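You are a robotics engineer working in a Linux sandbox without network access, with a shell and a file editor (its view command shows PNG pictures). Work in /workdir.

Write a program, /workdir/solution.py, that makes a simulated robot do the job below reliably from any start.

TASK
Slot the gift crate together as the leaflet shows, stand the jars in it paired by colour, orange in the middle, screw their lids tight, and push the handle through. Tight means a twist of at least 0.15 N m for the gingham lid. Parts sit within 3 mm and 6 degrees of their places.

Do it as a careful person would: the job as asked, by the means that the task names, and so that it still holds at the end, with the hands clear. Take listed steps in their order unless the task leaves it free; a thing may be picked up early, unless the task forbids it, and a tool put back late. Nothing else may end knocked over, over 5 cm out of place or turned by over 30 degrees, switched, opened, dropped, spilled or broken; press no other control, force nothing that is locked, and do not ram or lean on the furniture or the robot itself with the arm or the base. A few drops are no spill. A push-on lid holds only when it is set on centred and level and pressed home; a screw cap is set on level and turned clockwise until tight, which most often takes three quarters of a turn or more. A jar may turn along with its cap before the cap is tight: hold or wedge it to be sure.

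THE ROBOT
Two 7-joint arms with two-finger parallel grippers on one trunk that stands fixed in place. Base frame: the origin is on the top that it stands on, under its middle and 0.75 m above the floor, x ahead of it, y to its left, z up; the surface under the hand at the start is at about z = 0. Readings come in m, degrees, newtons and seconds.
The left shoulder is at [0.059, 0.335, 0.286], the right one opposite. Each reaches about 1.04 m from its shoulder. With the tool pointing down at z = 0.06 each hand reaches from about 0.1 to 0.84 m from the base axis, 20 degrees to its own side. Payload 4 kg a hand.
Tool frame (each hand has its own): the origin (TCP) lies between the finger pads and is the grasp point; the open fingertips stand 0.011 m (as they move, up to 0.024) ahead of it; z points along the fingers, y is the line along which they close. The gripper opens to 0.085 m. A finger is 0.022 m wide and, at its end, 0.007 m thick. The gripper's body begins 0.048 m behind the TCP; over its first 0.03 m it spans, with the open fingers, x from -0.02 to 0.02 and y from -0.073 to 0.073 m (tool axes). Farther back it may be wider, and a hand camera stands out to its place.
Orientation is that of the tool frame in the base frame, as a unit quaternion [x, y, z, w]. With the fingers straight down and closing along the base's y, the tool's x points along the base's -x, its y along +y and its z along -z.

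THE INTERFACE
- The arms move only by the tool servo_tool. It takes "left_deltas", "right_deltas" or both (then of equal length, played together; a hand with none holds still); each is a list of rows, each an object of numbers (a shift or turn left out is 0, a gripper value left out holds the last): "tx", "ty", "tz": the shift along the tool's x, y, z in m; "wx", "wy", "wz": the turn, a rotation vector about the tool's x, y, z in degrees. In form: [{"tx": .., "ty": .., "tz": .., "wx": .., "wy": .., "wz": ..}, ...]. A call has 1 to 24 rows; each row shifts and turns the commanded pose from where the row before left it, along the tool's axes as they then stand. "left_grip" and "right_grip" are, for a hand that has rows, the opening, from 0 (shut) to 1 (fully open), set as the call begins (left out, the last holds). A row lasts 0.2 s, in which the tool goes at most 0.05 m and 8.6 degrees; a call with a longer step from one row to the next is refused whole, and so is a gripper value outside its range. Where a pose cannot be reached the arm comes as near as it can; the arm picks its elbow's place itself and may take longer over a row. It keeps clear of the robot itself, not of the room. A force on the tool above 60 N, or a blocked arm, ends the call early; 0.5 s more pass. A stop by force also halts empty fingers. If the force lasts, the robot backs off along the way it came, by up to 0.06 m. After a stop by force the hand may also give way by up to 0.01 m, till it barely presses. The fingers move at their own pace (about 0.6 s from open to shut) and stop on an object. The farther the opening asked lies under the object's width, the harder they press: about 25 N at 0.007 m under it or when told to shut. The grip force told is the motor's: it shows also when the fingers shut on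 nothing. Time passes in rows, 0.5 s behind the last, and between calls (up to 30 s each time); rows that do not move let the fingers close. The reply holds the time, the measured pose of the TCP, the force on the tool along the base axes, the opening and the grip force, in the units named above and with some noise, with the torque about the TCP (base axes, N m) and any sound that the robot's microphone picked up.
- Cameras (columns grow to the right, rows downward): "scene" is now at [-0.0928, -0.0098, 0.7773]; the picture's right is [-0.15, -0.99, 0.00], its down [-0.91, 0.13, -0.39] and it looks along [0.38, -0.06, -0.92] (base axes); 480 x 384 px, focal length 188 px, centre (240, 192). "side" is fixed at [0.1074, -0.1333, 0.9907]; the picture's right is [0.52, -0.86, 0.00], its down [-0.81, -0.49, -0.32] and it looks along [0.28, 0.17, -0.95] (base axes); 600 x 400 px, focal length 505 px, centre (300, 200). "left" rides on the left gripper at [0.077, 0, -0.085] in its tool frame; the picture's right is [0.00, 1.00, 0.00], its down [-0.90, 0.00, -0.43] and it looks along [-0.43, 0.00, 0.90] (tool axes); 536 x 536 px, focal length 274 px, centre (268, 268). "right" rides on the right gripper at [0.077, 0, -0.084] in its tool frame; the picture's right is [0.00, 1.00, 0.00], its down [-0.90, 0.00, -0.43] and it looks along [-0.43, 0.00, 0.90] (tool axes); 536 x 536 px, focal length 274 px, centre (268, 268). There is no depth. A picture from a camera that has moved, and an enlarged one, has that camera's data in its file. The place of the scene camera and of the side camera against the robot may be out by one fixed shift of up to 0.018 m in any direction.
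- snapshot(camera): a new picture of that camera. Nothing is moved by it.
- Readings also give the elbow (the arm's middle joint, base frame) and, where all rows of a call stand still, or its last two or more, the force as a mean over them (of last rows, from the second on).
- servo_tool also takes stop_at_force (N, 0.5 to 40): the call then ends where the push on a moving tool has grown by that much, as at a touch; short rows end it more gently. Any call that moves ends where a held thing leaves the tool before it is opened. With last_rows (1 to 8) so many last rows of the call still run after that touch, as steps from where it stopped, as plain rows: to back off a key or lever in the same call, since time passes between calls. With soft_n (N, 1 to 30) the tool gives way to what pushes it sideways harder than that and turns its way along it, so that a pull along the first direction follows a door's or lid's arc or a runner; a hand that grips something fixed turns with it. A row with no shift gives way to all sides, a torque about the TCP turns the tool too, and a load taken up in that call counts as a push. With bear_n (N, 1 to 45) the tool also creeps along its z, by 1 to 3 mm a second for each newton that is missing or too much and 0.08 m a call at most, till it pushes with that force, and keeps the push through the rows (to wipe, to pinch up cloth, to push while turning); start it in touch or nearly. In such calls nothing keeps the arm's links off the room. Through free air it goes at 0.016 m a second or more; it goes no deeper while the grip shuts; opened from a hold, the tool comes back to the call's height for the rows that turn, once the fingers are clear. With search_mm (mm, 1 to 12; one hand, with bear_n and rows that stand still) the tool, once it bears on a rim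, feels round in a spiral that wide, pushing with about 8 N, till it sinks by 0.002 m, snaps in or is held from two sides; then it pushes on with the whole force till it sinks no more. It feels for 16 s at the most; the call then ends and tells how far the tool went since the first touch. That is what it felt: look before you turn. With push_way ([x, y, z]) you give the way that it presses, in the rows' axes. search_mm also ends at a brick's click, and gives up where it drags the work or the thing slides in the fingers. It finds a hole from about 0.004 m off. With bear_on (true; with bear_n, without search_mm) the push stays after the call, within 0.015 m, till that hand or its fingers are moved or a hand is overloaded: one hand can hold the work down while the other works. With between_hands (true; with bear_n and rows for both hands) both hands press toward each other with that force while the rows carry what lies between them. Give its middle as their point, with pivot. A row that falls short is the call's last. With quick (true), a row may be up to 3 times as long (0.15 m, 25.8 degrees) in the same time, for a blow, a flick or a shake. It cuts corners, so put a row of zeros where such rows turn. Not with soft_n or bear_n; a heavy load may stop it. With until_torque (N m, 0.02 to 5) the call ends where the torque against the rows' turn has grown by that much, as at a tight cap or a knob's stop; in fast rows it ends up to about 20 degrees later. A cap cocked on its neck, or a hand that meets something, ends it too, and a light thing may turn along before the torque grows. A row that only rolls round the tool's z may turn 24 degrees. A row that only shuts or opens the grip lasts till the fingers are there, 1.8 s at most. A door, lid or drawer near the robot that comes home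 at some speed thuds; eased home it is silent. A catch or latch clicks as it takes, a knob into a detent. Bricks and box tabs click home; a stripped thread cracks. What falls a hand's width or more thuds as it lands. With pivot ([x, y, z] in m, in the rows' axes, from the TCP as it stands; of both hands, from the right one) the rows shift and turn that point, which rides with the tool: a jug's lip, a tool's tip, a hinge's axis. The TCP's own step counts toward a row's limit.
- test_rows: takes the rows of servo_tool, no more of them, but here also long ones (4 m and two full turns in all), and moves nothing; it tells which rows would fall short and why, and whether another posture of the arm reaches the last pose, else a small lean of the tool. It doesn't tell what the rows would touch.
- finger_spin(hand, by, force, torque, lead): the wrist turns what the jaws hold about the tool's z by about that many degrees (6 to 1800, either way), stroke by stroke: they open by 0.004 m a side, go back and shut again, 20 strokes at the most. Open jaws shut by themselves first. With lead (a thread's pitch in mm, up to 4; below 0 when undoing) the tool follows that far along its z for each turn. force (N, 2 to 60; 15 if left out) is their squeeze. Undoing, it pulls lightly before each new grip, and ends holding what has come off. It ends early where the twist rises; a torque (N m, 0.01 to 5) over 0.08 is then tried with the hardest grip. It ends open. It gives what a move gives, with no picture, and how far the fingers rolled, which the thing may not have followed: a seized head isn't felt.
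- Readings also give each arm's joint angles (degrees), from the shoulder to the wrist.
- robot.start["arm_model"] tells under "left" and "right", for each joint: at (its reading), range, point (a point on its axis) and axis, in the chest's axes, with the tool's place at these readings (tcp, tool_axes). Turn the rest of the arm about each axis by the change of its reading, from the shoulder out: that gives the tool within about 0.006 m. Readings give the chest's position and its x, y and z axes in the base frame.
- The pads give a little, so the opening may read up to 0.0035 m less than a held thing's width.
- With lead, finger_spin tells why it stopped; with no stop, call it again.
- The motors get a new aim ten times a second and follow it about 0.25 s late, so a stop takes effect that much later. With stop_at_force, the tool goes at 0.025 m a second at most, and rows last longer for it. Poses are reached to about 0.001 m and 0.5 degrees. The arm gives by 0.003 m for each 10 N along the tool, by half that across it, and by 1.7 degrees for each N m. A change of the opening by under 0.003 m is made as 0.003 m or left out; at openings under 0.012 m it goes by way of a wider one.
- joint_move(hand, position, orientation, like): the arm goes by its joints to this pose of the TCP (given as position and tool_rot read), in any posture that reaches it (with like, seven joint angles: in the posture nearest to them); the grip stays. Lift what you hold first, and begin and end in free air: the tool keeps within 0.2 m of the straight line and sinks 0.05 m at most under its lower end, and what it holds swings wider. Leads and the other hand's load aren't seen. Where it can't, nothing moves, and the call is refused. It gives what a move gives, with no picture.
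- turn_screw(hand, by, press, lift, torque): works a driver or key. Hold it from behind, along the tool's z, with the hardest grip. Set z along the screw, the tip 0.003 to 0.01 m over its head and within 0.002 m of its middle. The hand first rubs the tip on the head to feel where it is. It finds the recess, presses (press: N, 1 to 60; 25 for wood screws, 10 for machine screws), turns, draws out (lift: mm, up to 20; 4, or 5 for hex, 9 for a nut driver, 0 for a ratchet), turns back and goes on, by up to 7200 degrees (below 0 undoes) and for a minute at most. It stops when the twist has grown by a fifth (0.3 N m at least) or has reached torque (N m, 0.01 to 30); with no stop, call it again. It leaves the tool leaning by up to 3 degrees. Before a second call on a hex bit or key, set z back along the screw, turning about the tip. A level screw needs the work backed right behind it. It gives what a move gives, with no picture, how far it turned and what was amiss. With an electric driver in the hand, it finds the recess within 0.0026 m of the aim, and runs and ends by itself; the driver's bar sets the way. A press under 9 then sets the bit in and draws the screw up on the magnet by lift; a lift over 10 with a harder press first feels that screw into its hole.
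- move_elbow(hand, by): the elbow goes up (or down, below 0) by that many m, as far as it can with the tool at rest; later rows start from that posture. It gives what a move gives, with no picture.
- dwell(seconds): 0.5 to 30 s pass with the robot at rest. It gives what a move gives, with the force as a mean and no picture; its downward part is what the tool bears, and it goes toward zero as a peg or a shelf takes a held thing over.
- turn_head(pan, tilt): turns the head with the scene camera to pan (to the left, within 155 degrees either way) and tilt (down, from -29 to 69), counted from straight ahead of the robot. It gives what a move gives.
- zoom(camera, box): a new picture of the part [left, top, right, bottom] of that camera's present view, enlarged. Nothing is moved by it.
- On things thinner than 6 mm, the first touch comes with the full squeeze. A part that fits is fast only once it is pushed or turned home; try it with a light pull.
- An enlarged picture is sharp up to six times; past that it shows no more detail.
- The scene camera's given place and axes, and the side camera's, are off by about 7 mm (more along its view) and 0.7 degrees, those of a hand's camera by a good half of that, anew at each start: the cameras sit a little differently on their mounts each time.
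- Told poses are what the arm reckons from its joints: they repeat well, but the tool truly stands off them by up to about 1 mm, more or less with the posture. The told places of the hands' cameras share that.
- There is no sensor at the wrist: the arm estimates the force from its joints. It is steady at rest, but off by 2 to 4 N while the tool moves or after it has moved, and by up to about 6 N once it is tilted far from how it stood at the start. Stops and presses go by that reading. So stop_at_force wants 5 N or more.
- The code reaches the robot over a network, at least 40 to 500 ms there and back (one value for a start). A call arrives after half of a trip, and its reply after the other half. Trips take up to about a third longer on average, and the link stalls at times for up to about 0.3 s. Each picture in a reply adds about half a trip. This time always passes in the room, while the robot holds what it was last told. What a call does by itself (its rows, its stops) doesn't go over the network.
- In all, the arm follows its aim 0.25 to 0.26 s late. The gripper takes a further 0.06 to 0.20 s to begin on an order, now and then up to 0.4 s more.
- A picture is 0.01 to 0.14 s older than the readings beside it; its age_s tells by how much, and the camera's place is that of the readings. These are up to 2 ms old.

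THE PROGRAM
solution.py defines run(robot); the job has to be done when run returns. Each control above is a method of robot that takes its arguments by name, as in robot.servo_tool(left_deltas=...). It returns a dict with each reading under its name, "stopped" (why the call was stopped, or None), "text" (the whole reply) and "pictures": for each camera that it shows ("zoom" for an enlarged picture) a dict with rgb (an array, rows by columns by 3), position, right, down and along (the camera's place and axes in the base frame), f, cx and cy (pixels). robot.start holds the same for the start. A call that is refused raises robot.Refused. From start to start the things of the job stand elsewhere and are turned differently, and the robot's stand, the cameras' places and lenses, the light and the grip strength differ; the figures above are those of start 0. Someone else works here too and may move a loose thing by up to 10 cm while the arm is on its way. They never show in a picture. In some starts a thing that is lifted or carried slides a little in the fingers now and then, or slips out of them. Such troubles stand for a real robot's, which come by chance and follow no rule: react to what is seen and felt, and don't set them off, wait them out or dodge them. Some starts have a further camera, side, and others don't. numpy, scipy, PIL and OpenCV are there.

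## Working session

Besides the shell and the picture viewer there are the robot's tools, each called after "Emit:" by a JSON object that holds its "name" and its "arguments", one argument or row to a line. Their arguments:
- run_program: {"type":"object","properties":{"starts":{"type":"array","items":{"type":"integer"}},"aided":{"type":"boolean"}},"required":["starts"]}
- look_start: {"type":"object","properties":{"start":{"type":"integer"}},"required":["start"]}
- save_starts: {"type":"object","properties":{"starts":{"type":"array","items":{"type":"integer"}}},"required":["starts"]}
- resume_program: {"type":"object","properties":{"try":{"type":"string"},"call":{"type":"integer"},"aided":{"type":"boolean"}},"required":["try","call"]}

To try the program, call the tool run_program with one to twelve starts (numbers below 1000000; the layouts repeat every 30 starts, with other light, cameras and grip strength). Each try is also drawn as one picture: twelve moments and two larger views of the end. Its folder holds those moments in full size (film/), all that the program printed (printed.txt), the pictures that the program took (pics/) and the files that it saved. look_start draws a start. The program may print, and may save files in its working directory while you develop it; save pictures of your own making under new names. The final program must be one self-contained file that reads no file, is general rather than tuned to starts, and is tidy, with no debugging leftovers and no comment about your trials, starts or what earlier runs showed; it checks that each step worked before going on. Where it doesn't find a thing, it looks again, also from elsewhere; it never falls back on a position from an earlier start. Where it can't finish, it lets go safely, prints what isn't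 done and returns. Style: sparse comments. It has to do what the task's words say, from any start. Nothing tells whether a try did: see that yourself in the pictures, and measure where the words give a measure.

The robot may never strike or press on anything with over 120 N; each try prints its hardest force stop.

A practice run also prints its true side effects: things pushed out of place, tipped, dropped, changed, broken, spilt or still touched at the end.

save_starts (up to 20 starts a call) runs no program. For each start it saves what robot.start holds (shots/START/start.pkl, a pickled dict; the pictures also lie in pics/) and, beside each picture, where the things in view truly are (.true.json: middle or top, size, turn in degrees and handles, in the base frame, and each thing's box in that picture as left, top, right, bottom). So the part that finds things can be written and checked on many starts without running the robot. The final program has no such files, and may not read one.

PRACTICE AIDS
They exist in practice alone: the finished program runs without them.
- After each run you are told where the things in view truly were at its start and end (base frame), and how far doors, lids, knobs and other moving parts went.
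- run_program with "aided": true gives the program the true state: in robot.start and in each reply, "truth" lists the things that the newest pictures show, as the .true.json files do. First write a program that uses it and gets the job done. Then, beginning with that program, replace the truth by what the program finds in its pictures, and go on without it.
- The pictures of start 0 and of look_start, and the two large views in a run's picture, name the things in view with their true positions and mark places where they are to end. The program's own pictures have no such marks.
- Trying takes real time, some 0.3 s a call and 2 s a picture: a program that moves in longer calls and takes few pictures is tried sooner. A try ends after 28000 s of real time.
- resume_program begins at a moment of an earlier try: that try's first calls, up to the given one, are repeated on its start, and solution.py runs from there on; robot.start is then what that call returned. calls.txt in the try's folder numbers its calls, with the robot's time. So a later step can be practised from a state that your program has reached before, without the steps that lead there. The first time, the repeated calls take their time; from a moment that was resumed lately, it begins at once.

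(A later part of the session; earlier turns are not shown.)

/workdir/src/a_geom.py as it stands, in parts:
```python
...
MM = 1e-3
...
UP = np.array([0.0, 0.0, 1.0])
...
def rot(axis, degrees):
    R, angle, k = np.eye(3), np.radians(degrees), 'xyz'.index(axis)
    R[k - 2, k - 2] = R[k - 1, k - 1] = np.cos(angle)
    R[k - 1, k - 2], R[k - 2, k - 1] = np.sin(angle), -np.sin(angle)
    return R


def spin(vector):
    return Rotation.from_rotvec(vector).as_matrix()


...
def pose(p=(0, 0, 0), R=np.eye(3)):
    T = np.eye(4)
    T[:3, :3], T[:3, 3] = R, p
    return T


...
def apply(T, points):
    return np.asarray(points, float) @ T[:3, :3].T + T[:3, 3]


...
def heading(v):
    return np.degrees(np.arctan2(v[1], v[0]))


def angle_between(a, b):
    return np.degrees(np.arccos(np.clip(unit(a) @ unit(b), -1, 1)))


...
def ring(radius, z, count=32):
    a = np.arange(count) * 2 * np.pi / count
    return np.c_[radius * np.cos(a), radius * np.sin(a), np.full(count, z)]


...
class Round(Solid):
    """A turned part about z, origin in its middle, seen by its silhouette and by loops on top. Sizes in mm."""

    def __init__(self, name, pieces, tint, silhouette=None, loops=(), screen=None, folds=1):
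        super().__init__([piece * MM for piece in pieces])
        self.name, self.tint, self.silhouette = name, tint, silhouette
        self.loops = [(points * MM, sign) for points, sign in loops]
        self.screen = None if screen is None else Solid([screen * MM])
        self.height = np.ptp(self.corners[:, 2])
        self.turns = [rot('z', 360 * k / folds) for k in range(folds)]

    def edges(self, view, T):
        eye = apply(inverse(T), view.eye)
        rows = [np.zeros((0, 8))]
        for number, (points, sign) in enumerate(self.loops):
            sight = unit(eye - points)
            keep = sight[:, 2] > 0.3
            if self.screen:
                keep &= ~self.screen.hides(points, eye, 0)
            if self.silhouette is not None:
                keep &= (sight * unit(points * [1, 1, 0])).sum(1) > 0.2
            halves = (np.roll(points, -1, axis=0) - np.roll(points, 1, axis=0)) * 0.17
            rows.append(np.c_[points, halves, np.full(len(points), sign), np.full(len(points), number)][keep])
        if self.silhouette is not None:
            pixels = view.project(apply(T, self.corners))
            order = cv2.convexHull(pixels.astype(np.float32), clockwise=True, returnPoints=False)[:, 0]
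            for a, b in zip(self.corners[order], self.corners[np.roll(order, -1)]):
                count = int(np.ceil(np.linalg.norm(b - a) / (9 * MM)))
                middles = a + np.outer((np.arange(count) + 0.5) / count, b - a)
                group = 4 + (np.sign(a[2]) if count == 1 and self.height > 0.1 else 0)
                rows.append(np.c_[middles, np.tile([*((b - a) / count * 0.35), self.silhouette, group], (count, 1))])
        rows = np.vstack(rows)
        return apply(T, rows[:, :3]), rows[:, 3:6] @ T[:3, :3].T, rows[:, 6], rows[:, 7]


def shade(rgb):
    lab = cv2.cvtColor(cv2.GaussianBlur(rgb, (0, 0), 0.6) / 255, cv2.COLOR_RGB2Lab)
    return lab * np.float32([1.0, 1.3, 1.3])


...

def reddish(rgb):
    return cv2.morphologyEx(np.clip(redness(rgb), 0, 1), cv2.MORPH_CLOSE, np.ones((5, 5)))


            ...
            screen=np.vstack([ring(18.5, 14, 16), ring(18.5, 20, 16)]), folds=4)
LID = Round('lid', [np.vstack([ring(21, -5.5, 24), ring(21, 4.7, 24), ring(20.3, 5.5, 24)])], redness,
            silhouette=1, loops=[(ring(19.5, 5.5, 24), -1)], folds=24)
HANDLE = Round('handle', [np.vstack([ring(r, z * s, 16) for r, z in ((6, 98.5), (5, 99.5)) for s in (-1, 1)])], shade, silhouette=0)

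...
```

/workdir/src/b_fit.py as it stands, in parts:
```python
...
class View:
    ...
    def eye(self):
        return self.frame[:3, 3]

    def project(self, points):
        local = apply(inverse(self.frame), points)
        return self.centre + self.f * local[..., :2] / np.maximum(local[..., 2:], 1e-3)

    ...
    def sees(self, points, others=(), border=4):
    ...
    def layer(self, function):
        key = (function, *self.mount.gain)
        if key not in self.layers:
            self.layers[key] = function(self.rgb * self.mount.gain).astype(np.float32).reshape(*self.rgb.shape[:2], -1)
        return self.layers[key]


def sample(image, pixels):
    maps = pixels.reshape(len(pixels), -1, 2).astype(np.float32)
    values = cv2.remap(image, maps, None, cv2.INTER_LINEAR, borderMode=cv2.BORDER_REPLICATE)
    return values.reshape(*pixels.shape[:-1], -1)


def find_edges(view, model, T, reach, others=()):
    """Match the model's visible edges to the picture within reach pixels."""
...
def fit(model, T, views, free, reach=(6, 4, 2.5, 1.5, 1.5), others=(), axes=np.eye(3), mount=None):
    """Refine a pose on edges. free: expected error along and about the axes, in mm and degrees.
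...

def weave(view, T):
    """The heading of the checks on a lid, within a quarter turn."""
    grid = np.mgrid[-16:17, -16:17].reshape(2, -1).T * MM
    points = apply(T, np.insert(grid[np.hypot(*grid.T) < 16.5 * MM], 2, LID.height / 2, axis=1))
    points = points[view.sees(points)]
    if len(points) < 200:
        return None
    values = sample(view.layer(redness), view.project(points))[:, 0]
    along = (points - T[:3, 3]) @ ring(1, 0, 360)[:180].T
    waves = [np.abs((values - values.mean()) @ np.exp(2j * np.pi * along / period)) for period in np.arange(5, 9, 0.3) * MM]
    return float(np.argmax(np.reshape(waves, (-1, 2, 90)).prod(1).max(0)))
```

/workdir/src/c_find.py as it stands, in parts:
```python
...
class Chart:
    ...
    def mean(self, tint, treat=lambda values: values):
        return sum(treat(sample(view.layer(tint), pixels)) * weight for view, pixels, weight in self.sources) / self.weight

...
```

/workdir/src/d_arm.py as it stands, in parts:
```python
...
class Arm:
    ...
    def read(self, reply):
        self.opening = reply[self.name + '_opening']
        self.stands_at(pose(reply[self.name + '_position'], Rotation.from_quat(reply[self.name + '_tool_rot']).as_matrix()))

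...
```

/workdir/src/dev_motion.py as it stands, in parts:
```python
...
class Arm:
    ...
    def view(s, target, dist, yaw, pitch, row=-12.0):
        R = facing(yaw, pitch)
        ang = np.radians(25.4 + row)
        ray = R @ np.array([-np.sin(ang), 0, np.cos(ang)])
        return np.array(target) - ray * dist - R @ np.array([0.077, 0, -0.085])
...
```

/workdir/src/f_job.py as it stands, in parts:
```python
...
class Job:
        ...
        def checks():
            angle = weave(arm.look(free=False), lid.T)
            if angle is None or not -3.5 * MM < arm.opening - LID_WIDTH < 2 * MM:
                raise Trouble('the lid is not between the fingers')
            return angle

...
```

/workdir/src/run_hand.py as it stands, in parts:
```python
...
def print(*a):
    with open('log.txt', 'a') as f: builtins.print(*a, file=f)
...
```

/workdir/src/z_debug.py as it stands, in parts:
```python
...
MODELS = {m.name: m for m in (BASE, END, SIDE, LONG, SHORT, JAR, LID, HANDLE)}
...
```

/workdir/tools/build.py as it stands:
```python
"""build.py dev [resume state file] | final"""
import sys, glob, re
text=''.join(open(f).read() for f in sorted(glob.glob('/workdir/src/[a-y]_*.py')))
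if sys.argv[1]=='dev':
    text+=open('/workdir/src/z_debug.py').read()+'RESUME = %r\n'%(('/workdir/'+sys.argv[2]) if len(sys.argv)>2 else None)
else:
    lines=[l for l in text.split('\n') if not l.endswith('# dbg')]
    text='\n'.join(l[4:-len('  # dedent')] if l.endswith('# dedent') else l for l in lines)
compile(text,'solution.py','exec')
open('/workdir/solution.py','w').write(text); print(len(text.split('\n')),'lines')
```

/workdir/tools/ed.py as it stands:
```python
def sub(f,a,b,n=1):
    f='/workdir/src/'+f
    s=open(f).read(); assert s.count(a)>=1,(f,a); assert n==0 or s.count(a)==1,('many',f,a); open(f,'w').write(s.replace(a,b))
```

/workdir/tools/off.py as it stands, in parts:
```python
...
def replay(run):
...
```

```bash
cd /workdir; grep -v "plan\|held before\| crate \|stopped in row" runs/018_start4/log.txt | cut -c1-150 | head -150
```

```text
222 0 === step 7 cherry jar real 0
227 445 settle jar 0.8622 0.6256 0.003649
227 445 seen jar err [ 0.9 -0.5  3.6] true [ 0.513 -0.17   0.035] yaw 0.7/-90.0 tilt 2.5/0
227 445 settle jar 0.8991 0.7866 -0.001666
227 445 settle jar 0.8072 0.7284 -0.002272
227 445 settle jar 0.7921 0.6791 -0.001454
227 445 settle jar 0.8602 0.8286 -0.0003076
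230 450 settle jar 0.7273 0.6127 -0.002922
230 450 seen jar err [ 0.1  1.1 -0. ] true [ 0.513 -0.17   0.035] yaw -0.1/-90.0 tilt 0.0/0
234 458 grip jar 0.0356 0.036
239 465 held 0.82 jar err [0.5 1.5 1.1] true [0.369 0.044 0.15 ] yaw 0.2/-90.0 tilt 0.4/0
242 468 held 0.72 jar err [0.2 1.5 0.8] true [0.369 0.044 0.111] yaw 0.2/-90.0 tilt 0.4/1
244 474 lowered 0 0 0.0003726
244 474 lowered jar err [-0.5  0.9  0.6] true [0.369 0.055 0.047] yaw 0.2/-90.0 tilt 0.3/0
248 479 settle jar 0.7987 0.8055 0.0004953
248 479 placed 0.81 jar err [-0.3  1.3  0. ] true [0.369 0.055 0.047] yaw -1.2/-90.0 tilt 0.0/0
248 479 placed [ 0.2827 -0.2407 -0.4197] (0.0005604 1.576)
248 479 === step 8 cherry jar real 25
251 485 settle jar 0.7694 0.7493 -0.001469
251 485 seen jar err [ 0.1  0.  -0. ] true [ 0.437 -0.25   0.035] yaw 0.1/-90.0 tilt 0.0/0
251 485 settle jar 0.833 0.7621 -0.002062
251 485 settle jar 0.843 0.8063 -0.0003676
251 485 settle lid 0.9669 0.9046 0.002178
251 485 settle lid 0.7712 0.6515 0.002199
254 490 settle jar 0.7672 0.6682 -0.002385
254 490 seen jar err [ 0.2  0.1 -0. ] true [ 0.437 -0.25   0.035] yaw 0.5/-90.0 tilt 0.0/0
258 499 grip jar 0.036 0.036
263 507 held 0.83 jar err [0.3 0.5 0.3] true [0.312 0.045 0.151] yaw 0.5/-90.0 tilt 0.2/0
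266 510 held 0.80 jar err [0.3 0.  0.3] true [0.313 0.045 0.111] yaw 0.5/-90.0 tilt 0.7/1
268 517 lowered 0 0 0.0003157
268 517 lowered jar err [-0.5 -0.2  0.6] true [0.313 0.056 0.047] yaw 0.0/-91.0 tilt 0.6/1
272 521 settle jar 0.8158 0.8231 0.0005586
272 521 placed 0.82 jar err [-0.5  1.7 -0. ] true [0.313 0.055 0.047] yaw -0.4/-91.0 tilt 0.0/0
272 521 placed [-0.0874  0.3343 -0.7961] (0.0008679 0.8084)
272 521 === step 9 apricot jar real 51
275 526 settle jar 0.843 0.7312 -0.003215
275 526 seen jar err [-0.5 -0.6 -0. ] true [ 0.533 -0.238  0.035] yaw 23.2/-67.0 tilt 0.0/0
275 526 settle jar 0.824 0.736 -0.001474
278 530 settle jar 0.8483 0.7231 -0.003028
278 530 seen jar err [ 0.5 -0.2 -0. ] true [ 0.533 -0.238  0.035] yaw 22.8/-67.0 tilt 0.0/0
282 538 grip jar 0.036 0.036
287 545 held 0.66 jar err [ 0.1 -0.6  0.7] true [0.368 0.002 0.151] yaw 0.4/-89.0 tilt 0.2/0
290 549 held 0.66 jar err [ 0.1 -0.4  0.3] true [0.369 0.001 0.111] yaw 0.4/-89.0 tilt 0.2/0
292 555 lowered 0 0 -0.0004171
292 555 lowered jar err [0.1 0.3 0.2] true [0.369 0.    0.047] yaw 0.4/-89.0 tilt 0.6/1
296 559 settle jar 0.7968 0.7883 0.002398
296 559 placed 0.80 jar err [0.1 1.2 0. ] true [0.369 0.    0.047] yaw 0.6/-89.0 tilt 0.0/0
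296 559 placed [-0.1157  0.4844 -0.7615] (0.0009099 0.4215)
296 559 === step 10 apricot jar real 76
299 566 settle jar 0.8608 0.7904 -0.003306
299 566 seen jar err [ 0.8  1.1 -0. ] true [ 0.437 -0.33   0.035] yaw 0.0/-90.0 tilt 0.0/0
299 566 settle jar 0.8238 0.7597 -0.001408
299 566 settle lid 0.9165 0.8426 0.001463
299 566 settle lid 0.7864 0.6387 0.003273
299 566 settle lid 0.7545 0.6881 0.002848
302 570 settle jar 0.7534 0.7297 -0.0007766
302 570 seen jar err [ 0.3  0.6 -0. ] true [ 0.437 -0.33   0.035] yaw 0.0/-90.0 tilt 0.0/0
306 578 grip jar 0.036 0.036
311 587 held 0.82 jar err [ 0.5  0.8 -0.3] true [0.313 0.001 0.153] yaw -89.5/-180.0 tilt 0.3/0
314 590 held 0.83 jar err [0.8 0.6 0.2] true [0.313 0.    0.112] yaw -89.5/-180.0 tilt 0.4/1
316 596 lowered 0 0 -0.0005454
316 596 lowered jar err [0.4 0.2 0.1] true [0.313 0.    0.047] yaw -89.5/-179.0 tilt 0.7/1
320 601 settle jar 0.7575 0.7693 -0.0002559
320 601 placed 0.77 jar err [ 1.1  1.3 -0. ] true [0.313 0.    0.047] yaw -89.9/-180.0 tilt 0.0/0
320 601 placed [ 0.343   0.6402 -0.516 ] (0.0008909 0.5884)
320 601 === step 11 grape jar real 101
323 607 settle jar 0.8408 0.7775 0.003173
323 607 seen jar err [1.  0.7 0. ] true [ 0.513 -0.33   0.035] yaw 0.3/-90.0 tilt 0.0/0
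323 607 settle lid 0.773 0.7333 0.002426
326 611 settle jar 0.7821 0.7315 -0.002035
326 611 seen jar err [ 1.3  0.7 -0. ] true [ 0.513 -0.33   0.035] yaw 0.4/-90.0 tilt 0.0/0
330 619 grip jar 0.0356 0.036
335 627 held 0.86 jar err [0.3 1.8 1. ] true [ 0.37  -0.045  0.151] yaw 90.3/0.0 tilt 0.5/1
338 631 held 0.85 jar err [0.1 1.5 0.8] true [ 0.369 -0.046  0.111] yaw 90.3/0.0 tilt 0.5/1
340 637 lowered 0 0 9.136e-05
340 637 lowered jar err [0.7 1.2 0.7] true [ 0.368 -0.057  0.047] yaw 90.4/0.0 tilt 0.4/0
344 641 settle jar 0.7762 0.7547 -0.001177
344 641 placed 0.78 jar err [ 0.6  1.1 -0. ] true [ 0.368 -0.057  0.047] yaw 89.4/-1.0 tilt 0.0/0
344 641 placed [-1.1704 -0.4597 -0.4919] (0.00135 0.9695)
344 641 === step 12 grape jar real 125
347 646 settle jar 0.7811 0.7718 0.0002135
347 646 seen jar err [ 0.2  0.7 -0. ] true [ 0.437 -0.17   0.035] yaw -0.1/-90.0 tilt 0.0/0
347 646 settle lid 0.9321 0.8329 0.002306
347 646 settle lid 0.7486 0.6366 0.002211
350 654 settle jar 0.7137 0.6892 -0.0008189
350 654 seen jar err [0.2 0.8 0. ] true [ 0.437 -0.17   0.035] yaw -0.0/-90.0 tilt 0.0/0
354 663 grip jar 0.0356 0.036
360 675 held 0.76 jar err [0.1 0.  1.9] true [ 0.313 -0.044  0.15 ] yaw -179.6/90.0 tilt 0.3/0
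363 678 held 0.69 jar err [0.8 0.3 1.5] true [ 0.312 -0.045  0.111] yaw -179.6/90.0 tilt 0.2/0
365 685 lowered 0 0 1.972e-05
365 685 lowered jar err [0.1 0.2 1. ] true [ 0.313 -0.056  0.047] yaw -179.7/90.0 tilt 0.5/0
369 689 settle jar 0.7744 0.761 0.004514
369 689 placed 0.77 jar err [ 0.4  0.6 -0. ] true [ 0.313 -0.056  0.047] yaw -179.3/90.0 tilt 0.0/0
369 689 placed [ 0.2983  0.4756 -0.7237] (0.0009159 0.4306)
369 689 === step 13 lid on a cherry jar real 157
372 696 settle lid 0.9658 0.8389 0.00263
372 696 seen lid err [-0.2  0.6 -0.5] true [ 0.36  -0.155  0.015] yaw 0.2/-143.0 tilt 0.0/0
376 706 seen lid err [-0.2  0.6 -0.4] true [ 0.36  -0.155  0.015] yaw 1.7/-143.0 tilt 17.2/0
377 706 test left left hand would fall short: row 4, 5, 6, 7, 8 (row 4: the arm would meet the other arm; short by 0.047 m and 7.0 degrees; no clear p
380 717 settle lid 0.9669 0.8701 0.002176
380 717 settle lid 0.1021 0.1021 -0.001561
380 717 settle lid 0.03095 0.03095 0
380 717 settle lid 0.03509 0.03509 0
380 717 settle lid 0.02778 0.02778 -0.002311
380 717 seen lid err [ 1.7  2.  -0.5] true [ 0.36  -0.155  0.015] yaw -0.0/-143.0 tilt 0.0/0
383 723 seen lid err [ 1.1  1.9 -1.1] true [ 0.36  -0.155  0.015] yaw 1.7/-143.0 tilt 11.2/0
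386 730 settle lid 0.436 0.3954 0.0005045
386 730 settle lid 0.5059 0.5153 0.0006446
386 730 settle lid 0.06184 0.03646 -0.01198
386 730 settle lid 0.03125 0.03333 0.004189
386 730 settle lid 0.05357 0.05324 -6.745e-05
386 730 settle lid 0.5612 0.5185 0.0007165
386 730 seen lid err [ 0.5  1.5 -0.5] true [ 0.36  -0.155  0.015] yaw 0.3/-143.0 tilt 0.0/0
390 741 settle lid 0.4549 0.4205 -0.001226
390 741 settle lid 0.5652 0.4275 0.001763
390 741 settle lid 0.02936 0.02936 0
390 741 settle lid 0.03131 0.03145 1.335e-05
390 741 settle lid 0.05325 0.05325 0
390 741 settle lid 0.5653 0.434 0.001771
390 741 seen lid err [ 1.6 -0.3 -0.5] true [ 0.36  -0.155  0.015] yaw 1.6/-143.0 tilt 0.0/0
394 751 grip lid 0.0416 0.042
400 762 held 0.50 lid err [-0.9  2.2  1.5] true [0.368 0.044 0.147] yaw -179.8/35.0 tilt 1.5/0
403 766 held 0.41 lid err [-0.9  2.   1.3] true [0.37  0.043 0.108] yaw -179.5/36.0 tilt 0.6/2
405 771 lowered 0 0 0.0003495
405 771 lowered lid err [-1.5  2.3  1.2] true [0.369 0.054 0.073] yaw -179.5/36.0 tilt 0.7/1
409 775 placed 0.81 lid err [-0.4  2.5  0.7] true [0.369 0.053 0.073] yaw -179.8/36.0 tilt 8.6/0
409 775 placed [ 0.0103 -0.8135 -0.3458] (0.000884 8.212)
409 775 spans ((-258 -234) (-99 -54))
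415 786 stroke 41 28 28 0.0416
415 786 stroke lid err [0.6 1.5 1.7] true [0.368 0.054 0.072] yaw -179.8/-5.0 tilt 8.6/0
420 795 stroke 41 41 69 0.0416
420 795 stroke lid err [0.6 1.5 1.7] true [0.368 0.054 0.072] yaw -179.8/-46.0 tilt 8.6/0
425 804 stroke 41 41 110 0.0416
425 804 stroke lid err [0.6 0.5 1.7] true [0.368 0.055 0.072] yaw -179.8/-87.0 tilt 8.6/0
430 813 stroke 41 41 151 0.0424
430 813 stroke lid err [0.6 0.5 2.7] true [0.368 0.055 0.071] yaw -179.8/-128.0 tilt 8.6/0
435 822 stroke 41 41 192 0.0416
435 822 stroke lid err [0.6 0.5 2.7] true [0.368 0.055 0.071] yaw -179.8/-168.0 tilt 8.6/0
440 831 stroke 41 4 196 0.0412
440 831 stroke lid err [0.6 0.5 2.7] true [0.368 0.055 0.071] yaw -179.8/-173.0 tilt 8.6/1
445 838 screwed 0.81 lid err [-0.7  2.8  1.2] true [0.369 0.054 0.071] yaw -179.8/-149.0 tilt 7.1/0
445 838 jar jar err [0.  2.7 0. ] true [0.369 0.054 0.047] yaw -1.3/-94.0 tilt 0.1/0
445 838 === step 14 lid on a cherry jar real 285
448 845 settle lid 0.9652 0.8895 0.0022
448 845 seen lid err [164.9 -72.9   8.5] true [ 0.196 -0.176  0.006] yaw -3.7/12.0 tilt 0.0/0
448 845 settle lid 0.6578 0.5947 0.00248
448 845 settle lid 0.6706 0.5792 0.001838
451 851 settle lid 0.6217 0.5509 0.0003304
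451 851 seen lid err [165.2 -72.7   8.5] true [ 0.196 -0.176  0.006] yaw -14.8/12.0 tilt 0.0/0
455 862 grip lid 0.0412 0.042
```

```bash
cd /workdir; grep -v "held before\|stopped in row" runs/018_start4/log.txt | cut -c1-150 | sed -n '/step 14/,$p' | head -40; cat > tools/t2.py <<'E'
from off import *
V=replay('runs/018_start4')
ims=[]
for v in V:
    if v.call in (372,376,390,403,409,445):
        tr=[t for t in v.info['truth'] if 'lid' in t['name']]
        t=min(tr,key=lambda t:np.linalg.norm(t['centre']-v.tool[:3,3]))
        T=pose(t['centre'],rot('z',t['yaw']))
        c=v.project(T[:3,3]).astype(int); r=int(v.f*0.032/np.linalg.norm(v.eye-T[:3,3])); k=480/(2*r)
        im=cv2.resize(v.rgb[c[1]-r:c[1]+r,c[0]-r:c[0]+r].astype(np.uint8),(480,480),interpolation=cv2.INTER_CUBIC)
        e=find_edges(v,LID,T,2.0)
        for p,q,w in zip(v.project(e['points']),e['target'],e['weight']):
            cv2.circle(im,tuple(((p-c+r+0.5)*k).astype(int)),2,(0,255,255),-1)
            if w>0.3: cv2.circle(im,tuple(((q-c+r+0.5)*k).astype(int)),2,(0,0,255),-1)
        ims.append(im)
im=np.vstack([np.hstack(ims[:3]),np.hstack(ims[3:])])
cv2.imwrite('v/m.png',im[...,::-1])
E
python3 tools/t2.py
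```

```text
445 838 === step 14 lid on a cherry jar real 285
445 838 plan lid 48.11 (right [   0.3575   -0.2556    0.0374 -123.7016   -9.        0.    ] 0.056)
448 845 settle lid 0.9652 0.8895 0.0022
448 845 seen lid err [164.9 -72.9   8.5] true [ 0.196 -0.176  0.006] yaw -3.7/12.0 tilt 0.0/0
448 845 settle lid 0.6578 0.5947 0.00248
448 845 settle lid 0.6706 0.5792 0.001838
448 845 plan lid 8.106 (right [  0.3604  -0.2562   0.0374 -93.7133  -9.      -0.    ] 0.056)
451 851 settle lid 0.6217 0.5509 0.0003304
451 851 seen lid err [165.2 -72.7   8.5] true [ 0.196 -0.176  0.006] yaw -14.8/12.0 tilt 0.0/0
451 851 plan lid 8.106 (right [   0.3594   -0.2558    0.0374 -104.8274   -9.        0.    ] 0.056)
455 862 grip lid 0.0412 0.042
460 870 held 0.45 lid err [-56.1  -6.4  77. ] true [0.369 0.054 0.071] yaw -29.6/-149.0 tilt 0.3/0
460 870 crate 0.7538 [341.5   0.6   0.7] y0.24
463 873 held 0.28 lid err [-56.3  -7.7  38.1] true [0.369 0.054 0.071] yaw -30.1/-149.0 tilt 0.6/0
463 873 crate 0.732 [341.1   1.2   0.7] y0.14
465 878 lowered 0 0 0.003313
465 878 lowered lid err [-55.3   4.5   6.2] true [0.369 0.054 0.071] yaw -29.6/-149.0 tilt 0.4/0
469 882 crate 0.8118 [341.3   0.6   1.1] y0.21
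469 882 placed 0.61 lid err [-55.1   4.4   5.7] true [0.369 0.054 0.071] yaw -29.6/-149.0 tilt 1.4/0
469 882 placed [0.6554 0.8871 2.5793] (0.002805 1.647)
471 886 crate 0.8035 [340.6  -0.3   1.7] y0.12
471 886 placed 0.76 lid err [-58.    1.    0.1] true [0.369 0.054 0.071] yaw -29.9/-149.0 tilt 5.3/0
471 886 placed [-1.3524 -1.3076 -3.8807] (0.004313 5.154)
473 891 crate 0.8155 [341.4  -0.7   0.7] y0.05
473 891 placed 0.72 lid err [-57.5   0.8   0.4] true [0.369 0.054 0.071] yaw -30.2/-149.0 tilt 3.3/0
473 891 placed [-1.4664 -0.8479 -2.7189] (0.003203 3.069)
473 891 TROUBLE the lid on a cherry jar is not in its place
475 895 plan lid 13.53 (left [ 0.3064  0.0486  0.0941 59.4065  7.7141 -3.1166] 0.056)
476 895 test left left hand would fall short: row 2, 3, 4, 5, 6 (row 2: the arm would meet the other arm; short by 0.005 m and 1.0 degrees; no clear p
476 895 plan lid 14.51 (left [  0.3064   0.0486   0.0941 239.4065  -7.7141   3.1166] 0.056)
477 895 test left left hand would fall short: row 5, 6, 7, 8 (row 5: the arm would meet the other arm; short by 0.068 m and 25.0 degrees; no clear pos
477 895 plan lid 15 (right [   0.3064    0.0486    0.0941 -120.5935   -7.7141    3.1166] 0.056)
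480 903 seen lid err [-57.8   1.6   0.4] true [0.369 0.054 0.071] yaw -30.2/-149.0 tilt 5.1/0
480 903 plan lid 16.58 (right [   0.3055    0.0496    0.094  -120.8372   -7.3516    4.9174] 0.056)
483 910 seen lid err [-57.6   1.5   0.4] true [0.369 0.054 0.071] yaw -30.3/-149.0 tilt 8.1/0
483 910 plan lid 16.95 (right [   0.3046    0.0502    0.0939 -121.2974   -7.3791    8.0519] 0.056)
487 919 grip lid 0.042 0.042
492 925 held 0.35 lid err [-56.8  -9.6  78.2] true [0.369 0.054 0.071] yaw -30.0/-149.0 tilt 0.3/0
492 925 crate 0.7888 [341.3   1.1   1. ] y0.22
495 928 held 0.32 lid err [-56.2  -7.   38.2] true [0.369 0.054 0.071] yaw -30.0/-149.0 tilt 0.3/0
```

View /workdir/v/m.png

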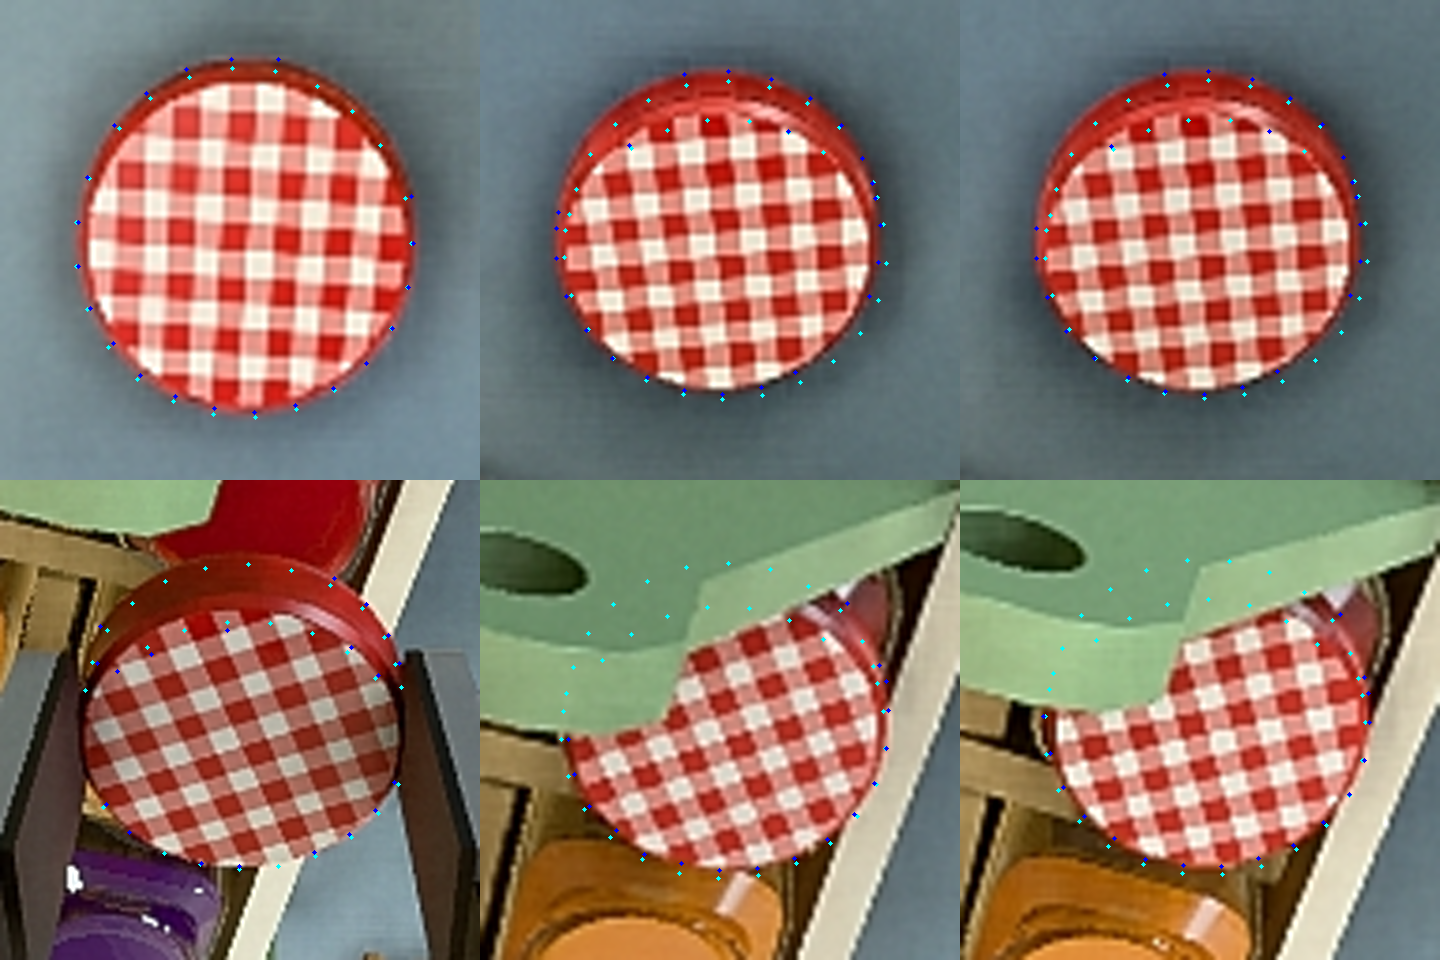

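```bash
cd /workdir; cat > tools/t2.py <<'E'
from off import *
V=replay('runs/018_start4')
ims=[]
for v in V:
    if v.call in (372,448,299,347,251):
        for name,T,sc,jam,seat in v.info['things']['things']:
            if name=='lid' and seat is None and v.sees(apply(T,LID.corners)).all() and np.linalg.norm(v.eye-T[:3,3])<0.25:
                z=0.0145 if T[2,3]>0.011 else 0.0055
                T,s=fit(LID,pose([*T[:2,3],z]),[v],(3,3,0,0,0,0))
                w=weave(v,T); T=pose(T[:3,3],rot('z',w))
                g=np.mgrid[-22:22:0.2,-22:22:0.2].transpose(1,2,0)*MM
                P=apply(T,np.dstack([g,np.full(g.shape[:2],0.0055)]))
                im=sample(v.rgb,v.project(P)).astype(np.uint8).copy()
                red=sample(v.layer(redness),v.project(P))[...,0]; m=np.hypot(*g.transpose(2,0,1))<0.017
                out=[]
                for ax in (0,1):
                    ps=np.arange(6,8.5,0.02); c=[((red-red[m].mean())*m*np.exp(2j*np.pi*g[...,ax]/(p*MM))).sum() for p in ps]; k=np.argmax(np.abs(c)); out+=[ps[k].round(2),np.degrees(np.angle(c[k])).round()]
                print(v.call,T[:3,3],round(s,2),w,out)
                cv2.drawMarker(im,(110,110),(0,0,255),cv2.MARKER_CROSS,20); cv2.circle(im,(110,110),105,(0,255,255))
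                ims.append(im)
ims=ims[:12]+[ims[0]*0]*(12-len(ims))
cv2.imwrite('v/m.png',np.vstack([np.hstack(ims[:6]),np.hstack(ims[6:])])[...,::-1])
E
python3 tools/t2.py
```

```text
251 [ 0.3617 -0.2499  0.0145] 0.9 0.0 [np.float64(6.44), np.float64(-113.0), np.float64(6.48), np.float64(-101.0)]
251 [ 0.3616 -0.3298  0.0145] 0.62 0.0 [np.float64(6.46), np.float64(-104.0), np.float64(6.46), np.float64(-106.0)]
299 [ 0.3621 -0.2499  0.0145] 0.82 0.0 [np.float64(6.46), np.float64(-106.0), np.float64(6.44), np.float64(-75.0)]
299 [ 0.362  -0.3297  0.0145] 0.64 0.0 [np.float64(6.46), np.float64(-109.0), np.float64(6.48), np.float64(-76.0)]
347 [ 0.3606 -0.1545  0.0145] 0.83 37.0 [np.float64(6.48), np.float64(-99.0), np.float64(6.46), np.float64(104.0)]
372 [ 0.3598 -0.1544  0.0145] 0.84 37.0 [np.float64(6.48), np.float64(-82.0), np.float64(6.48), np.float64(87.0)]
448 [ 0.3609 -0.2489  0.0145] 0.89 0.0 [np.float64(6.48), np.float64(-78.0), np.float64(6.48), np.float64(-114.0)]
448 [ 0.2864 -0.3291  0.0145] 0.58 0.0 [np.float64(6.46), np.float64(-100.0), np.float64(6.5), np.float64(-109.0)]
```

View /workdir/v/m.png

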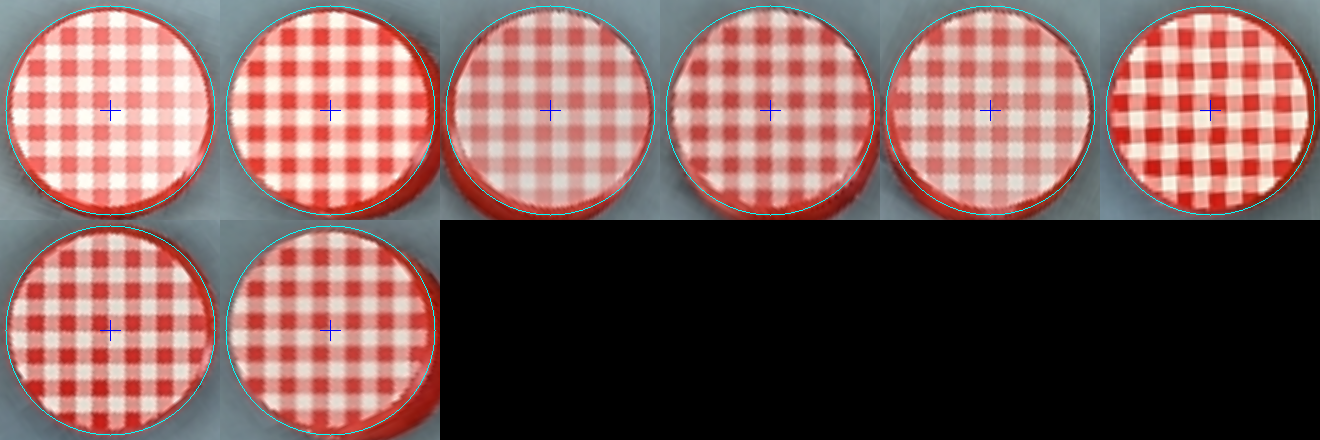

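```bash
cd /workdir; python3 - <<'E'
import sys; sys.path.insert(0,'tools')
from ed import sub
sub('a_geom.py',"loops=(), screen=None, folds=1):","loops=(), screen=None, folds=1, marks=np.zeros((0, 8))):")
sub('a_geom.py',"self.name, self.tint, self.silhouette = name, tint, silhouette","self.name, self.tint, self.silhouette, self.marks = name, tint, silhouette, marks")
sub('a_geom.py',"rows = [np.zeros((0, 8))]","rows = [self.marks]")
sub('a_geom.py','''def shade(rgb):''','''def checks(size, radius, z):
    """Edge stubs of a gingham pattern with a corner in the middle, in the form that Round keeps them."""
    cells = [(k, (j + 0.5) * size) for k in range(-6, 7) for j in range(-6, 6) if (j + k) % 2 and np.hypot(k, j + 0.5) * size < radius]
    rows = np.array([row for k, v in cells for row in ((k * size, v, z, 0, 0.3 * size, 0, (-1) ** k, 2),
                                                       (v, k * size, z, -0.3 * size, 0, 0, (-1) ** k, 3))])
    return rows * ([MM] * 6 + [1, 1])


def shade(rgb):''')
sub('a_geom.py','''HANDLE = Round(''','''GINGHAM = Round('lid', [LID.corners / MM], redness, silhouette=1, marks=checks(3.235, 18, 5.5))
HANDLE = Round(''')
s=open('src/b_fit.py').read()
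a=s.index('def weave')
open('src/b_fit.py','w').write(s[:a]+'''def weave(view, T, others=()):
    """How far the checks on a lid are turned against its pose, within a quarter turn."""
    grid = np.mgrid[-16:17, -16:17].reshape(2, -1).T * MM
    grid = np.insert(grid[np.hypot(*grid.T) < 16.5 * MM], 2, LID.height / 2, axis=1)
    grid = grid[view.sees(apply(T, grid), others)]
    if len(grid) < 200:
        return None
    values = sample(view.layer(redness), view.project(apply(T, grid)))[:, 0]
    along = grid @ ring(1, 0, 240)[:120].T
    waves = [np.abs((values - values.mean()) @ np.exp(2j * np.pi * along / period)) for period in np.arange(5.6, 7.5, 0.3) * MM]
    return 1.5 * np.argmax(np.reshape(np.max(waves, axis=0), (2, 60)).prod(0))


def fit_checks(T, views, free, others=(), axes=np.eye(3)):
    """Fit a lid by its checks, which may lie four ways round."""
    yaw = next((yaw for yaw in (weave(view, T, others) for view in views) if yaw is not None), None)
    if yaw is None:
        return T, 0.0
    return max((fit(GINGHAM, T @ pose(R=rot('z', yaw + turn)), views, free, (5, 4, 3, 2, 1.5, 1.5), others, axes)
                for turn in (0, 90, 180, 270)), key=lambda found: found[1])
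''')
E
python3 tools/build.py dev; cat > tools/t2.py <<'E'
from off import *
V=replay('runs/018_start4')
rng=np.random.default_rng(0)
for v in V:
    if v.call in (372,376,380,383,386,390,400,403,409,415,420,440,445,448,451,469,471,473,480,483):
        things=v.info['things']['things']
        others=[(S.MODELS[n],T) for n,T,_,_,seat in things if n in('end',)]
        tr=[t for t in v.info['truth'] if 'lid' in t['name']]
        t=min(tr,key=lambda t:np.linalg.norm(t['centre']-v.tool[:3,3])) if tr else None
        c=np.array(t['centre']) if v.call<446 else np.array([0.361,-0.25,0.0145]) if v.call<455 else np.array([0.313,0.055,0.0735])
        for k in range(2):
            T0=pose(c+rng.normal(size=3)*0.0012,spin(rng.normal(size=3)*0.08))
            t0=time.time();T,s=fit_checks(T0,[v],(3,3,3,8,8,3),others)
            print(v.call,((T[:3,3]-c)*1000).round(1),'tilt %.1f yaw %.1f/%s s %.2f'%(angle_between(T[:3,2],UP),heading(T[:3,0]),t and t['yaw'],s),'%.2f'%(time.time()-t0),end=' | ')
        print()
E
python3 tools/t2.py
```

```text
1823 lines
372 [-0.4  1.2  1.7] tilt 2.8 yaw -53.2/-143.0 s 0.95 0.28 | 372 [-0.4  1.   1.1] tilt 2.6 yaw -53.5/-143.0 s 0.95 0.25 | 
376 [-1.6 -1.4 -1.6] tilt 1.4 yaw -143.6/-143.0 s 0.48 0.37 | 376 [ 1.7 -0.8  0.9] tilt 1.2 yaw -53.3/-143.0 s 0.84 0.28 | 
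380 [1.6 1.9 1. ] tilt 1.9 yaw -53.3/-143.0 s 0.94 0.27 | 380 [1.5 2.  1.1] tilt 2.6 yaw -53.3/-143.0 s 0.94 0.15 | 
383 [-1.5  0.3  0.9] tilt 1.2 yaw -143.2/-143.0 s 0.50 0.26 | 383 [1.1 2.5 1.3] tilt 1.0 yaw -53.2/-143.0 s 0.82 0.17 | 
386 [0.6 2.  0.7] tilt 0.8 yaw -52.8/-143.0 s 0.89 0.16 | 386 [0.6 1.8 0.5] tilt 0.8 yaw -52.8/-143.0 s 0.89 0.26 | 
390 [ 1.8 -1.   1.5] tilt 1.9 yaw -53.0/-143.0 s 0.82 0.16 | 390 [ 1.8 -0.9  1.4] tilt 2.1 yaw -53.0/-143.0 s 0.82 0.15 | 
400 [-0.6  2.2  1.8] tilt 1.0 yaw 125.8/35.0 s 0.53 0.25 | 400 [-0.6  2.2  1.8] tilt 1.0 yaw 125.8/35.0 s 0.53 0.23 | 
403 [-0.5  1.9  1.5] tilt 1.9 yaw 126.0/36.0 s 0.47 0.15 | 403 [-0.7  2.   1.4] tilt 1.0 yaw 125.7/36.0 s 0.49 0.14 | 
409 [-0.   0.6 -1. ] tilt 1.6 yaw 125.4/36.0 s 0.75 0.19 | 409 [-0.2  1.3  0.2] tilt 0.6 yaw 125.7/36.0 s 0.76 0.19 | 
415 [ 0.2  0.8 -0.2] tilt 0.5 yaw 84.5/-5.0 s 0.49 0.17 | 415 [0.4 1.9 1.2] tilt 1.4 yaw 84.8/-5.0 s 0.51 0.16 | 
420 [-0.   1.7  0.2] tilt 0.7 yaw 43.6/-46.0 s 0.43 0.15 | 420 [-0.1  1.5 -0.1] tilt 0.8 yaw 43.5/-46.0 s 0.43 0.14 | 
440 [-0.7  1.9  0.2] tilt 1.0 yaw -83.3/-173.0 s 0.52 0.24 | 440 [-0.7  1.9  0.2] tilt 0.8 yaw -83.2/-173.0 s 0.52 0.19 | 
445 [0.1 1.2 0.1] tilt 0.8 yaw -58.3/-149.0 s 0.82 0.15 | 445 [-0.   1.4  0.4] tilt 0.8 yaw -58.3/-149.0 s 0.82 0.13 | 
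448 [-0.2  0.9  1.2] tilt 1.8 yaw -0.0/12.0 s 0.97 0.15 | 448 [-0.1  1.1  1.6] tilt 2.1 yaw 0.2/12.0 s 0.97 0.14 | 
451 [0.5 2.2 1.6] tilt 0.8 yaw 0.1/12.0 s 0.94 0.17 | 451 [0.6 2.1 1.4] tilt 0.9 yaw 0.3/12.0 s 0.94 0.24 | 
469 [-1.4  1.1 -0.5] tilt 2.5 yaw -12.9/-149.0 s 0.66 0.22 | 469 [-1.3  1.3 -0.2] tilt 4.7 yaw -11.5/-149.0 s 0.65 0.18 | 
471 [-1.7  0.2 -1.3] tilt 2.0 yaw -13.2/-149.0 s 0.81 0.26 | 471 [-1.5 -0.1 -2. ] tilt 3.8 yaw -13.2/-149.0 s 0.81 0.24 | 
473 [-1.3 -0.4 -0.6] tilt 3.3 yaw -13.7/-149.0 s 0.82 0.16 | 473 [-1.2  0.1 -1. ] tilt 1.8 yaw -13.3/-149.0 s 0.82 0.17 | 
480 [-1.8  0.8 -1.1] tilt 0.5 yaw -13.4/-149.0 s 0.77 0.18 | 480 [-1.9  0.7 -1.1] tilt 1.7 yaw -13.6/-149.0 s 0.77 0.16 | 
483 [-1.4  1.1 -0.7] tilt 1.6 yaw -12.8/-149.0 s 0.62 0.14 | 483 [-1.5  0.2 -2.3] tilt 5.4 yaw -10.5/-149.0 s 0.63 0.14 | 
```

```bash
cd /workdir; sed -i 's/checks(3.235, 18, 5.5)/checks(3.25, 18, 5.5)/' src/a_geom.py; python3 tools/build.py dev; cat > tools/t2.py <<'E'
from off import *
V=replay('runs/018_start4')
G0=Round('lid',[LID.corners/MM],redness,marks=checks(3.25,18,5.5))
D=[]
for v in V:
    if v.call in (372,376,380,383,386,390,400,403,415,420,440,448,451):
        things=v.info['things']['things']
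        others=[(S.MODELS[n],T) for n,T,_,_,seat in things if n in('end',)]
        tr=[t for t in v.info['truth'] if 'lid' in t['name']]
        t=min(tr,key=lambda t:np.linalg.norm(t['centre']-v.tool[:3,3])) if tr else None
        c=np.array(t['centre']) if v.call<446 else np.array([0.361,-0.25,0.0145])
        T,s=fit_checks(pose(c+[.0005,.0005,0]),[v],(3,3,3,8,8,3),others)
        T,s=fit(G0,pose(T[:3,3],rot('z',heading(T[:3,0]))),[v],(3,3,3,1,1,3),(3,2,1.5,1.5),others)
        print(v.call,((T[:3,3]-c)*1000).round(1),round(s,2)); D.append((v,T,others))
def sc(pieces):
    m=Round('l',[pieces],redness,silhouette=1); out=[]
    for v,T,o in D:
        e=find_edges(v,m,T,2.5,o); out.append(np.mean(e['weight']*np.exp(-0.5*(e['shift']/0.7)**2)))
    return np.mean(out)
for r in (20.5,21,21.5):
    for zb in (-4.5,-5.5,-6.5,-7.5):
        print(r,zb,[round(sc(np.vstack([ring(r,zb,24),ring(r,5.5-a,24),ring(r-b,5.5,24)])),2) for a,b in ((0.8,0.7),(1.5,1),(2,1.5),(3,1.5))])
E
python3 tools/t2.py
```

```text
1823 lines
372 [-0.   0.7 -0.5] 0.96
376 [ 1.2  0.1 -0.8] 0.8
380 [ 1.3  1.6 -0.7] 0.93
383 [0.8 1.9 0.2] 0.77
386 [ 0.4  1.2 -0.2] 0.93
390 [ 1.3  0.1 -0.5] 0.77
400 [-0.5  1.7  1.1] 0.53
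403 [-0.6  2.1  1.7] 0.48
415 [0.2 1.4 0.9] 0.48
420 [0.1 2.  0.6] 0.45
440 [-0.6  2.1  0.4] 0.52
448 [ 0.2  0.6 -0.6] 0.98
451 [0.5 1.4 0.4] 0.95
20.5 -4.5 [np.float64(0.35), np.float64(0.28), np.float64(0.16), np.float64(0.11)]
20.5 -5.5 [np.float64(0.38), np.float64(0.3), np.float64(0.18), np.float64(0.13)]
20.5 -6.5 [np.float64(0.43), np.float64(0.35), np.float64(0.24), np.float64(0.19)]
20.5 -7.5 [np.float64(0.47), np.float64(0.4), np.float64(0.28), np.float64(0.23)]
21 -4.5 [np.float64(0.54), np.float64(0.58), np.float64(0.52), np.float64(0.42)]
21 -5.5 [np.float64(0.61), np.float64(0.64), np.float64(0.59), np.float64(0.48)]
21 -6.5 [np.float64(0.65), np.float64(0.68), np.float64(0.63), np.float64(0.53)]
21 -7.5 [np.float64(0.63), np.float64(0.66), np.float64(0.61), np.float64(0.51)]
21.5 -4.5 [np.float64(0.54), np.float64(0.65), np.float64(0.75), np.float64(0.74)]
21.5 -5.5 [np.float64(0.56), np.float64(0.67), np.float64(0.77), np.float64(0.76)]
21.5 -6.5 [np.float64(0.51), np.float64(0.62), np.float64(0.72), np.float64(0.71)]
21.5 -7.5 [np.float64(0.46), np.float64(0.57), np.float64(0.67), np.float64(0.67)]
```

```bash
cd /workdir; python3 - <<'E'
import sys; sys.path.insert(0,'tools')
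from ed import sub
sub('a_geom.py',"ring(21, -5.5, 24), ring(21, 4.7, 24), ring(20.3, 5.5, 24)","ring(21.3, -5.5, 24), ring(21.3, 3.7, 24), ring(20, 5.5, 24)")
sub('a_geom.py',"[LID.corners / MM], redness, silhouette=1","[LID.corners / MM], rosiness, silhouette=1")
sub('a_geom.py','''def reddish(rgb):''','''def rosiness(rgb):
    r, g, _ = cv2.split(cv2.GaussianBlur(rgb, (0, 0), 0.6))
    return 45 * (r - g) / (r + g + 20)


def reddish(rgb):''')
E
python3 tools/build.py dev; cat > tools/t2.py <<'E'
from off import *
V=replay('runs/018_start4')
rng=np.random.default_rng(0)
for v in V:
    if v.call in (372,376,380,383,386,390,400,403,409,415,420,440,445,448,451,469,471,473,480,483):
        things=v.info['things']['things']
        others=[(S.MODELS[n],T) for n,T,_,_,seat in things if n in('end',)]
        tr=[t for t in v.info['truth'] if 'lid' in t['name']]
        t=min(tr,key=lambda t:np.linalg.norm(t['centre']-v.tool[:3,3])) if tr else None
        c=np.array(t['centre']) if v.call<446 else np.array([0.361,-0.25,0.0145]) if v.call<455 else np.array([0.313,0.055,0.0735])
        for k in range(2):
            T0=pose(c+rng.normal(size=3)*0.0012,spin(rng.normal(size=3)*0.08))
            T0=fit(LID,T0,[v],(3,3,1,1,1,0),others=others)[0]
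            T,s=fit_checks(T0,[v],(3,3,3,8,8,3),others)
            print(v.call,((T[:3,3]-c)*1000).round(1),'tilt %.1f yaw %.1f s %.2f'%(angle_between(T[:3,2],UP),heading(T[:3,0]),s),end=' | ')
        print()
E
python3 tools/t2.py
```

```text
1828 lines
372 [-0.   0.7 -0.5] tilt 0.9 yaw -53.1 s 0.96 | 372 [-0.   0.7 -0.7] tilt 0.5 yaw -53.2 s 0.96 | 
376 [ 1.4 -0.3  0. ] tilt 0.7 yaw -53.3 s 0.94 | 376 [ 1.4 -0.3  0. ] tilt 0.6 yaw -53.4 s 0.94 | 
380 [ 1.3  1.6 -0. ] tilt 0.7 yaw -53.3 s 0.92 | 380 [1.3 1.8 0.1] tilt 0.9 yaw -53.4 s 0.91 | 
383 [ 0.7  1.6 -0.5] tilt 0.5 yaw -53.1 s 0.94 | 383 [ 0.6  1.5 -0.7] tilt 0.4 yaw -53.1 s 0.94 | 
386 [ 0.4  1.2 -0.3] tilt 0.5 yaw -53.1 s 0.93 | 386 [ 0.4  1.4 -0.1] tilt 0.6 yaw -53.0 s 0.93 | 
390 [ 1.5 -0.4  0.3] tilt 0.9 yaw -53.2 s 0.94 | 390 [ 1.4 -0.4  0.3] tilt 1.2 yaw -53.1 s 0.94 | 
400 [-0.5  1.1  0.4] tilt 0.6 yaw 125.5 s 0.84 | 400 [-0.5  1.1  0.4] tilt 0.6 yaw 125.5 s 0.84 | 
403 [-0.4  0.8  0.3] tilt 2.6 yaw 125.8 s 0.83 | 403 [-0.4  0.8  0.2] tilt 2.6 yaw 125.8 s 0.83 | 
409 [ 0.   0.4 -1.2] tilt 0.9 yaw 125.7 s 0.78 | 409 [-0.   0.7 -0.7] tilt 0.6 yaw 125.8 s 0.79 | 
415 [0.1 1.  0.2] tilt 0.6 yaw 84.8 s 0.69 | 415 [0.1 1.1 0.3] tilt 0.5 yaw 84.8 s 0.69 | 
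420 [ 0.1  6.  -0.4] tilt 0.6 yaw -136.2 s 0.76 | 420 [ 0.1  5.9 -0.5] tilt 0.8 yaw -136.1 s 0.76 | 
440 [-0.5  1.3 -0.5] tilt 1.1 yaw -83.2 s 0.72 | 440 [-0.5  1.3 -0.4] tilt 1.1 yaw -83.2 s 0.72 | 
445 [ 0.2  0.5 -1.3] tilt 0.8 yaw -58.6 s 0.82 | 445 [ 0.1  0.6 -1.1] tilt 0.7 yaw -58.7 s 0.82 | 
448 [ 0.1  0.7 -0. ] tilt 0.7 yaw 0.1 s 0.93 | 448 [0.1 0.8 0.2] tilt 1.5 yaw 0.2 s 0.93 | 
451 [0.4 1.2 0.4] tilt 0.2 yaw 0.1 s 0.94 | 451 [0.4 1.2 0.3] tilt 0.2 yaw 0.2 s 0.94 | 
469 [-1.6  0.9 -1.1] tilt 0.4 yaw -13.2 s 0.78 | 469 [-1.6  0.9 -1.1] tilt 1.0 yaw -13.0 s 0.79 | 
471 [-1.7  0.3 -1.6] tilt 0.9 yaw -13.3 s 0.86 | 471 [-1.6  0.  -2. ] tilt 2.8 yaw -13.3 s 0.87 | 
473 [-1.2 -0.1 -0.8] tilt 1.2 yaw -13.3 s 0.86 | 473 [-1.2  0.2 -1.7] tilt 1.7 yaw -13.1 s 0.84 | 
480 [-1.7  0.9 -1.2] tilt 1.6 yaw -13.2 s 0.84 | 480 [-1.7  0.8 -1.4] tilt 0.2 yaw -13.3 s 0.85 | 
483 [-0.9  3.5 -2.3] tilt 1.1 yaw -103.2 s 0.81 | 483 [-1.6  0.1 -2.5] tilt 1.8 yaw -12.8 s 0.75 | 
```

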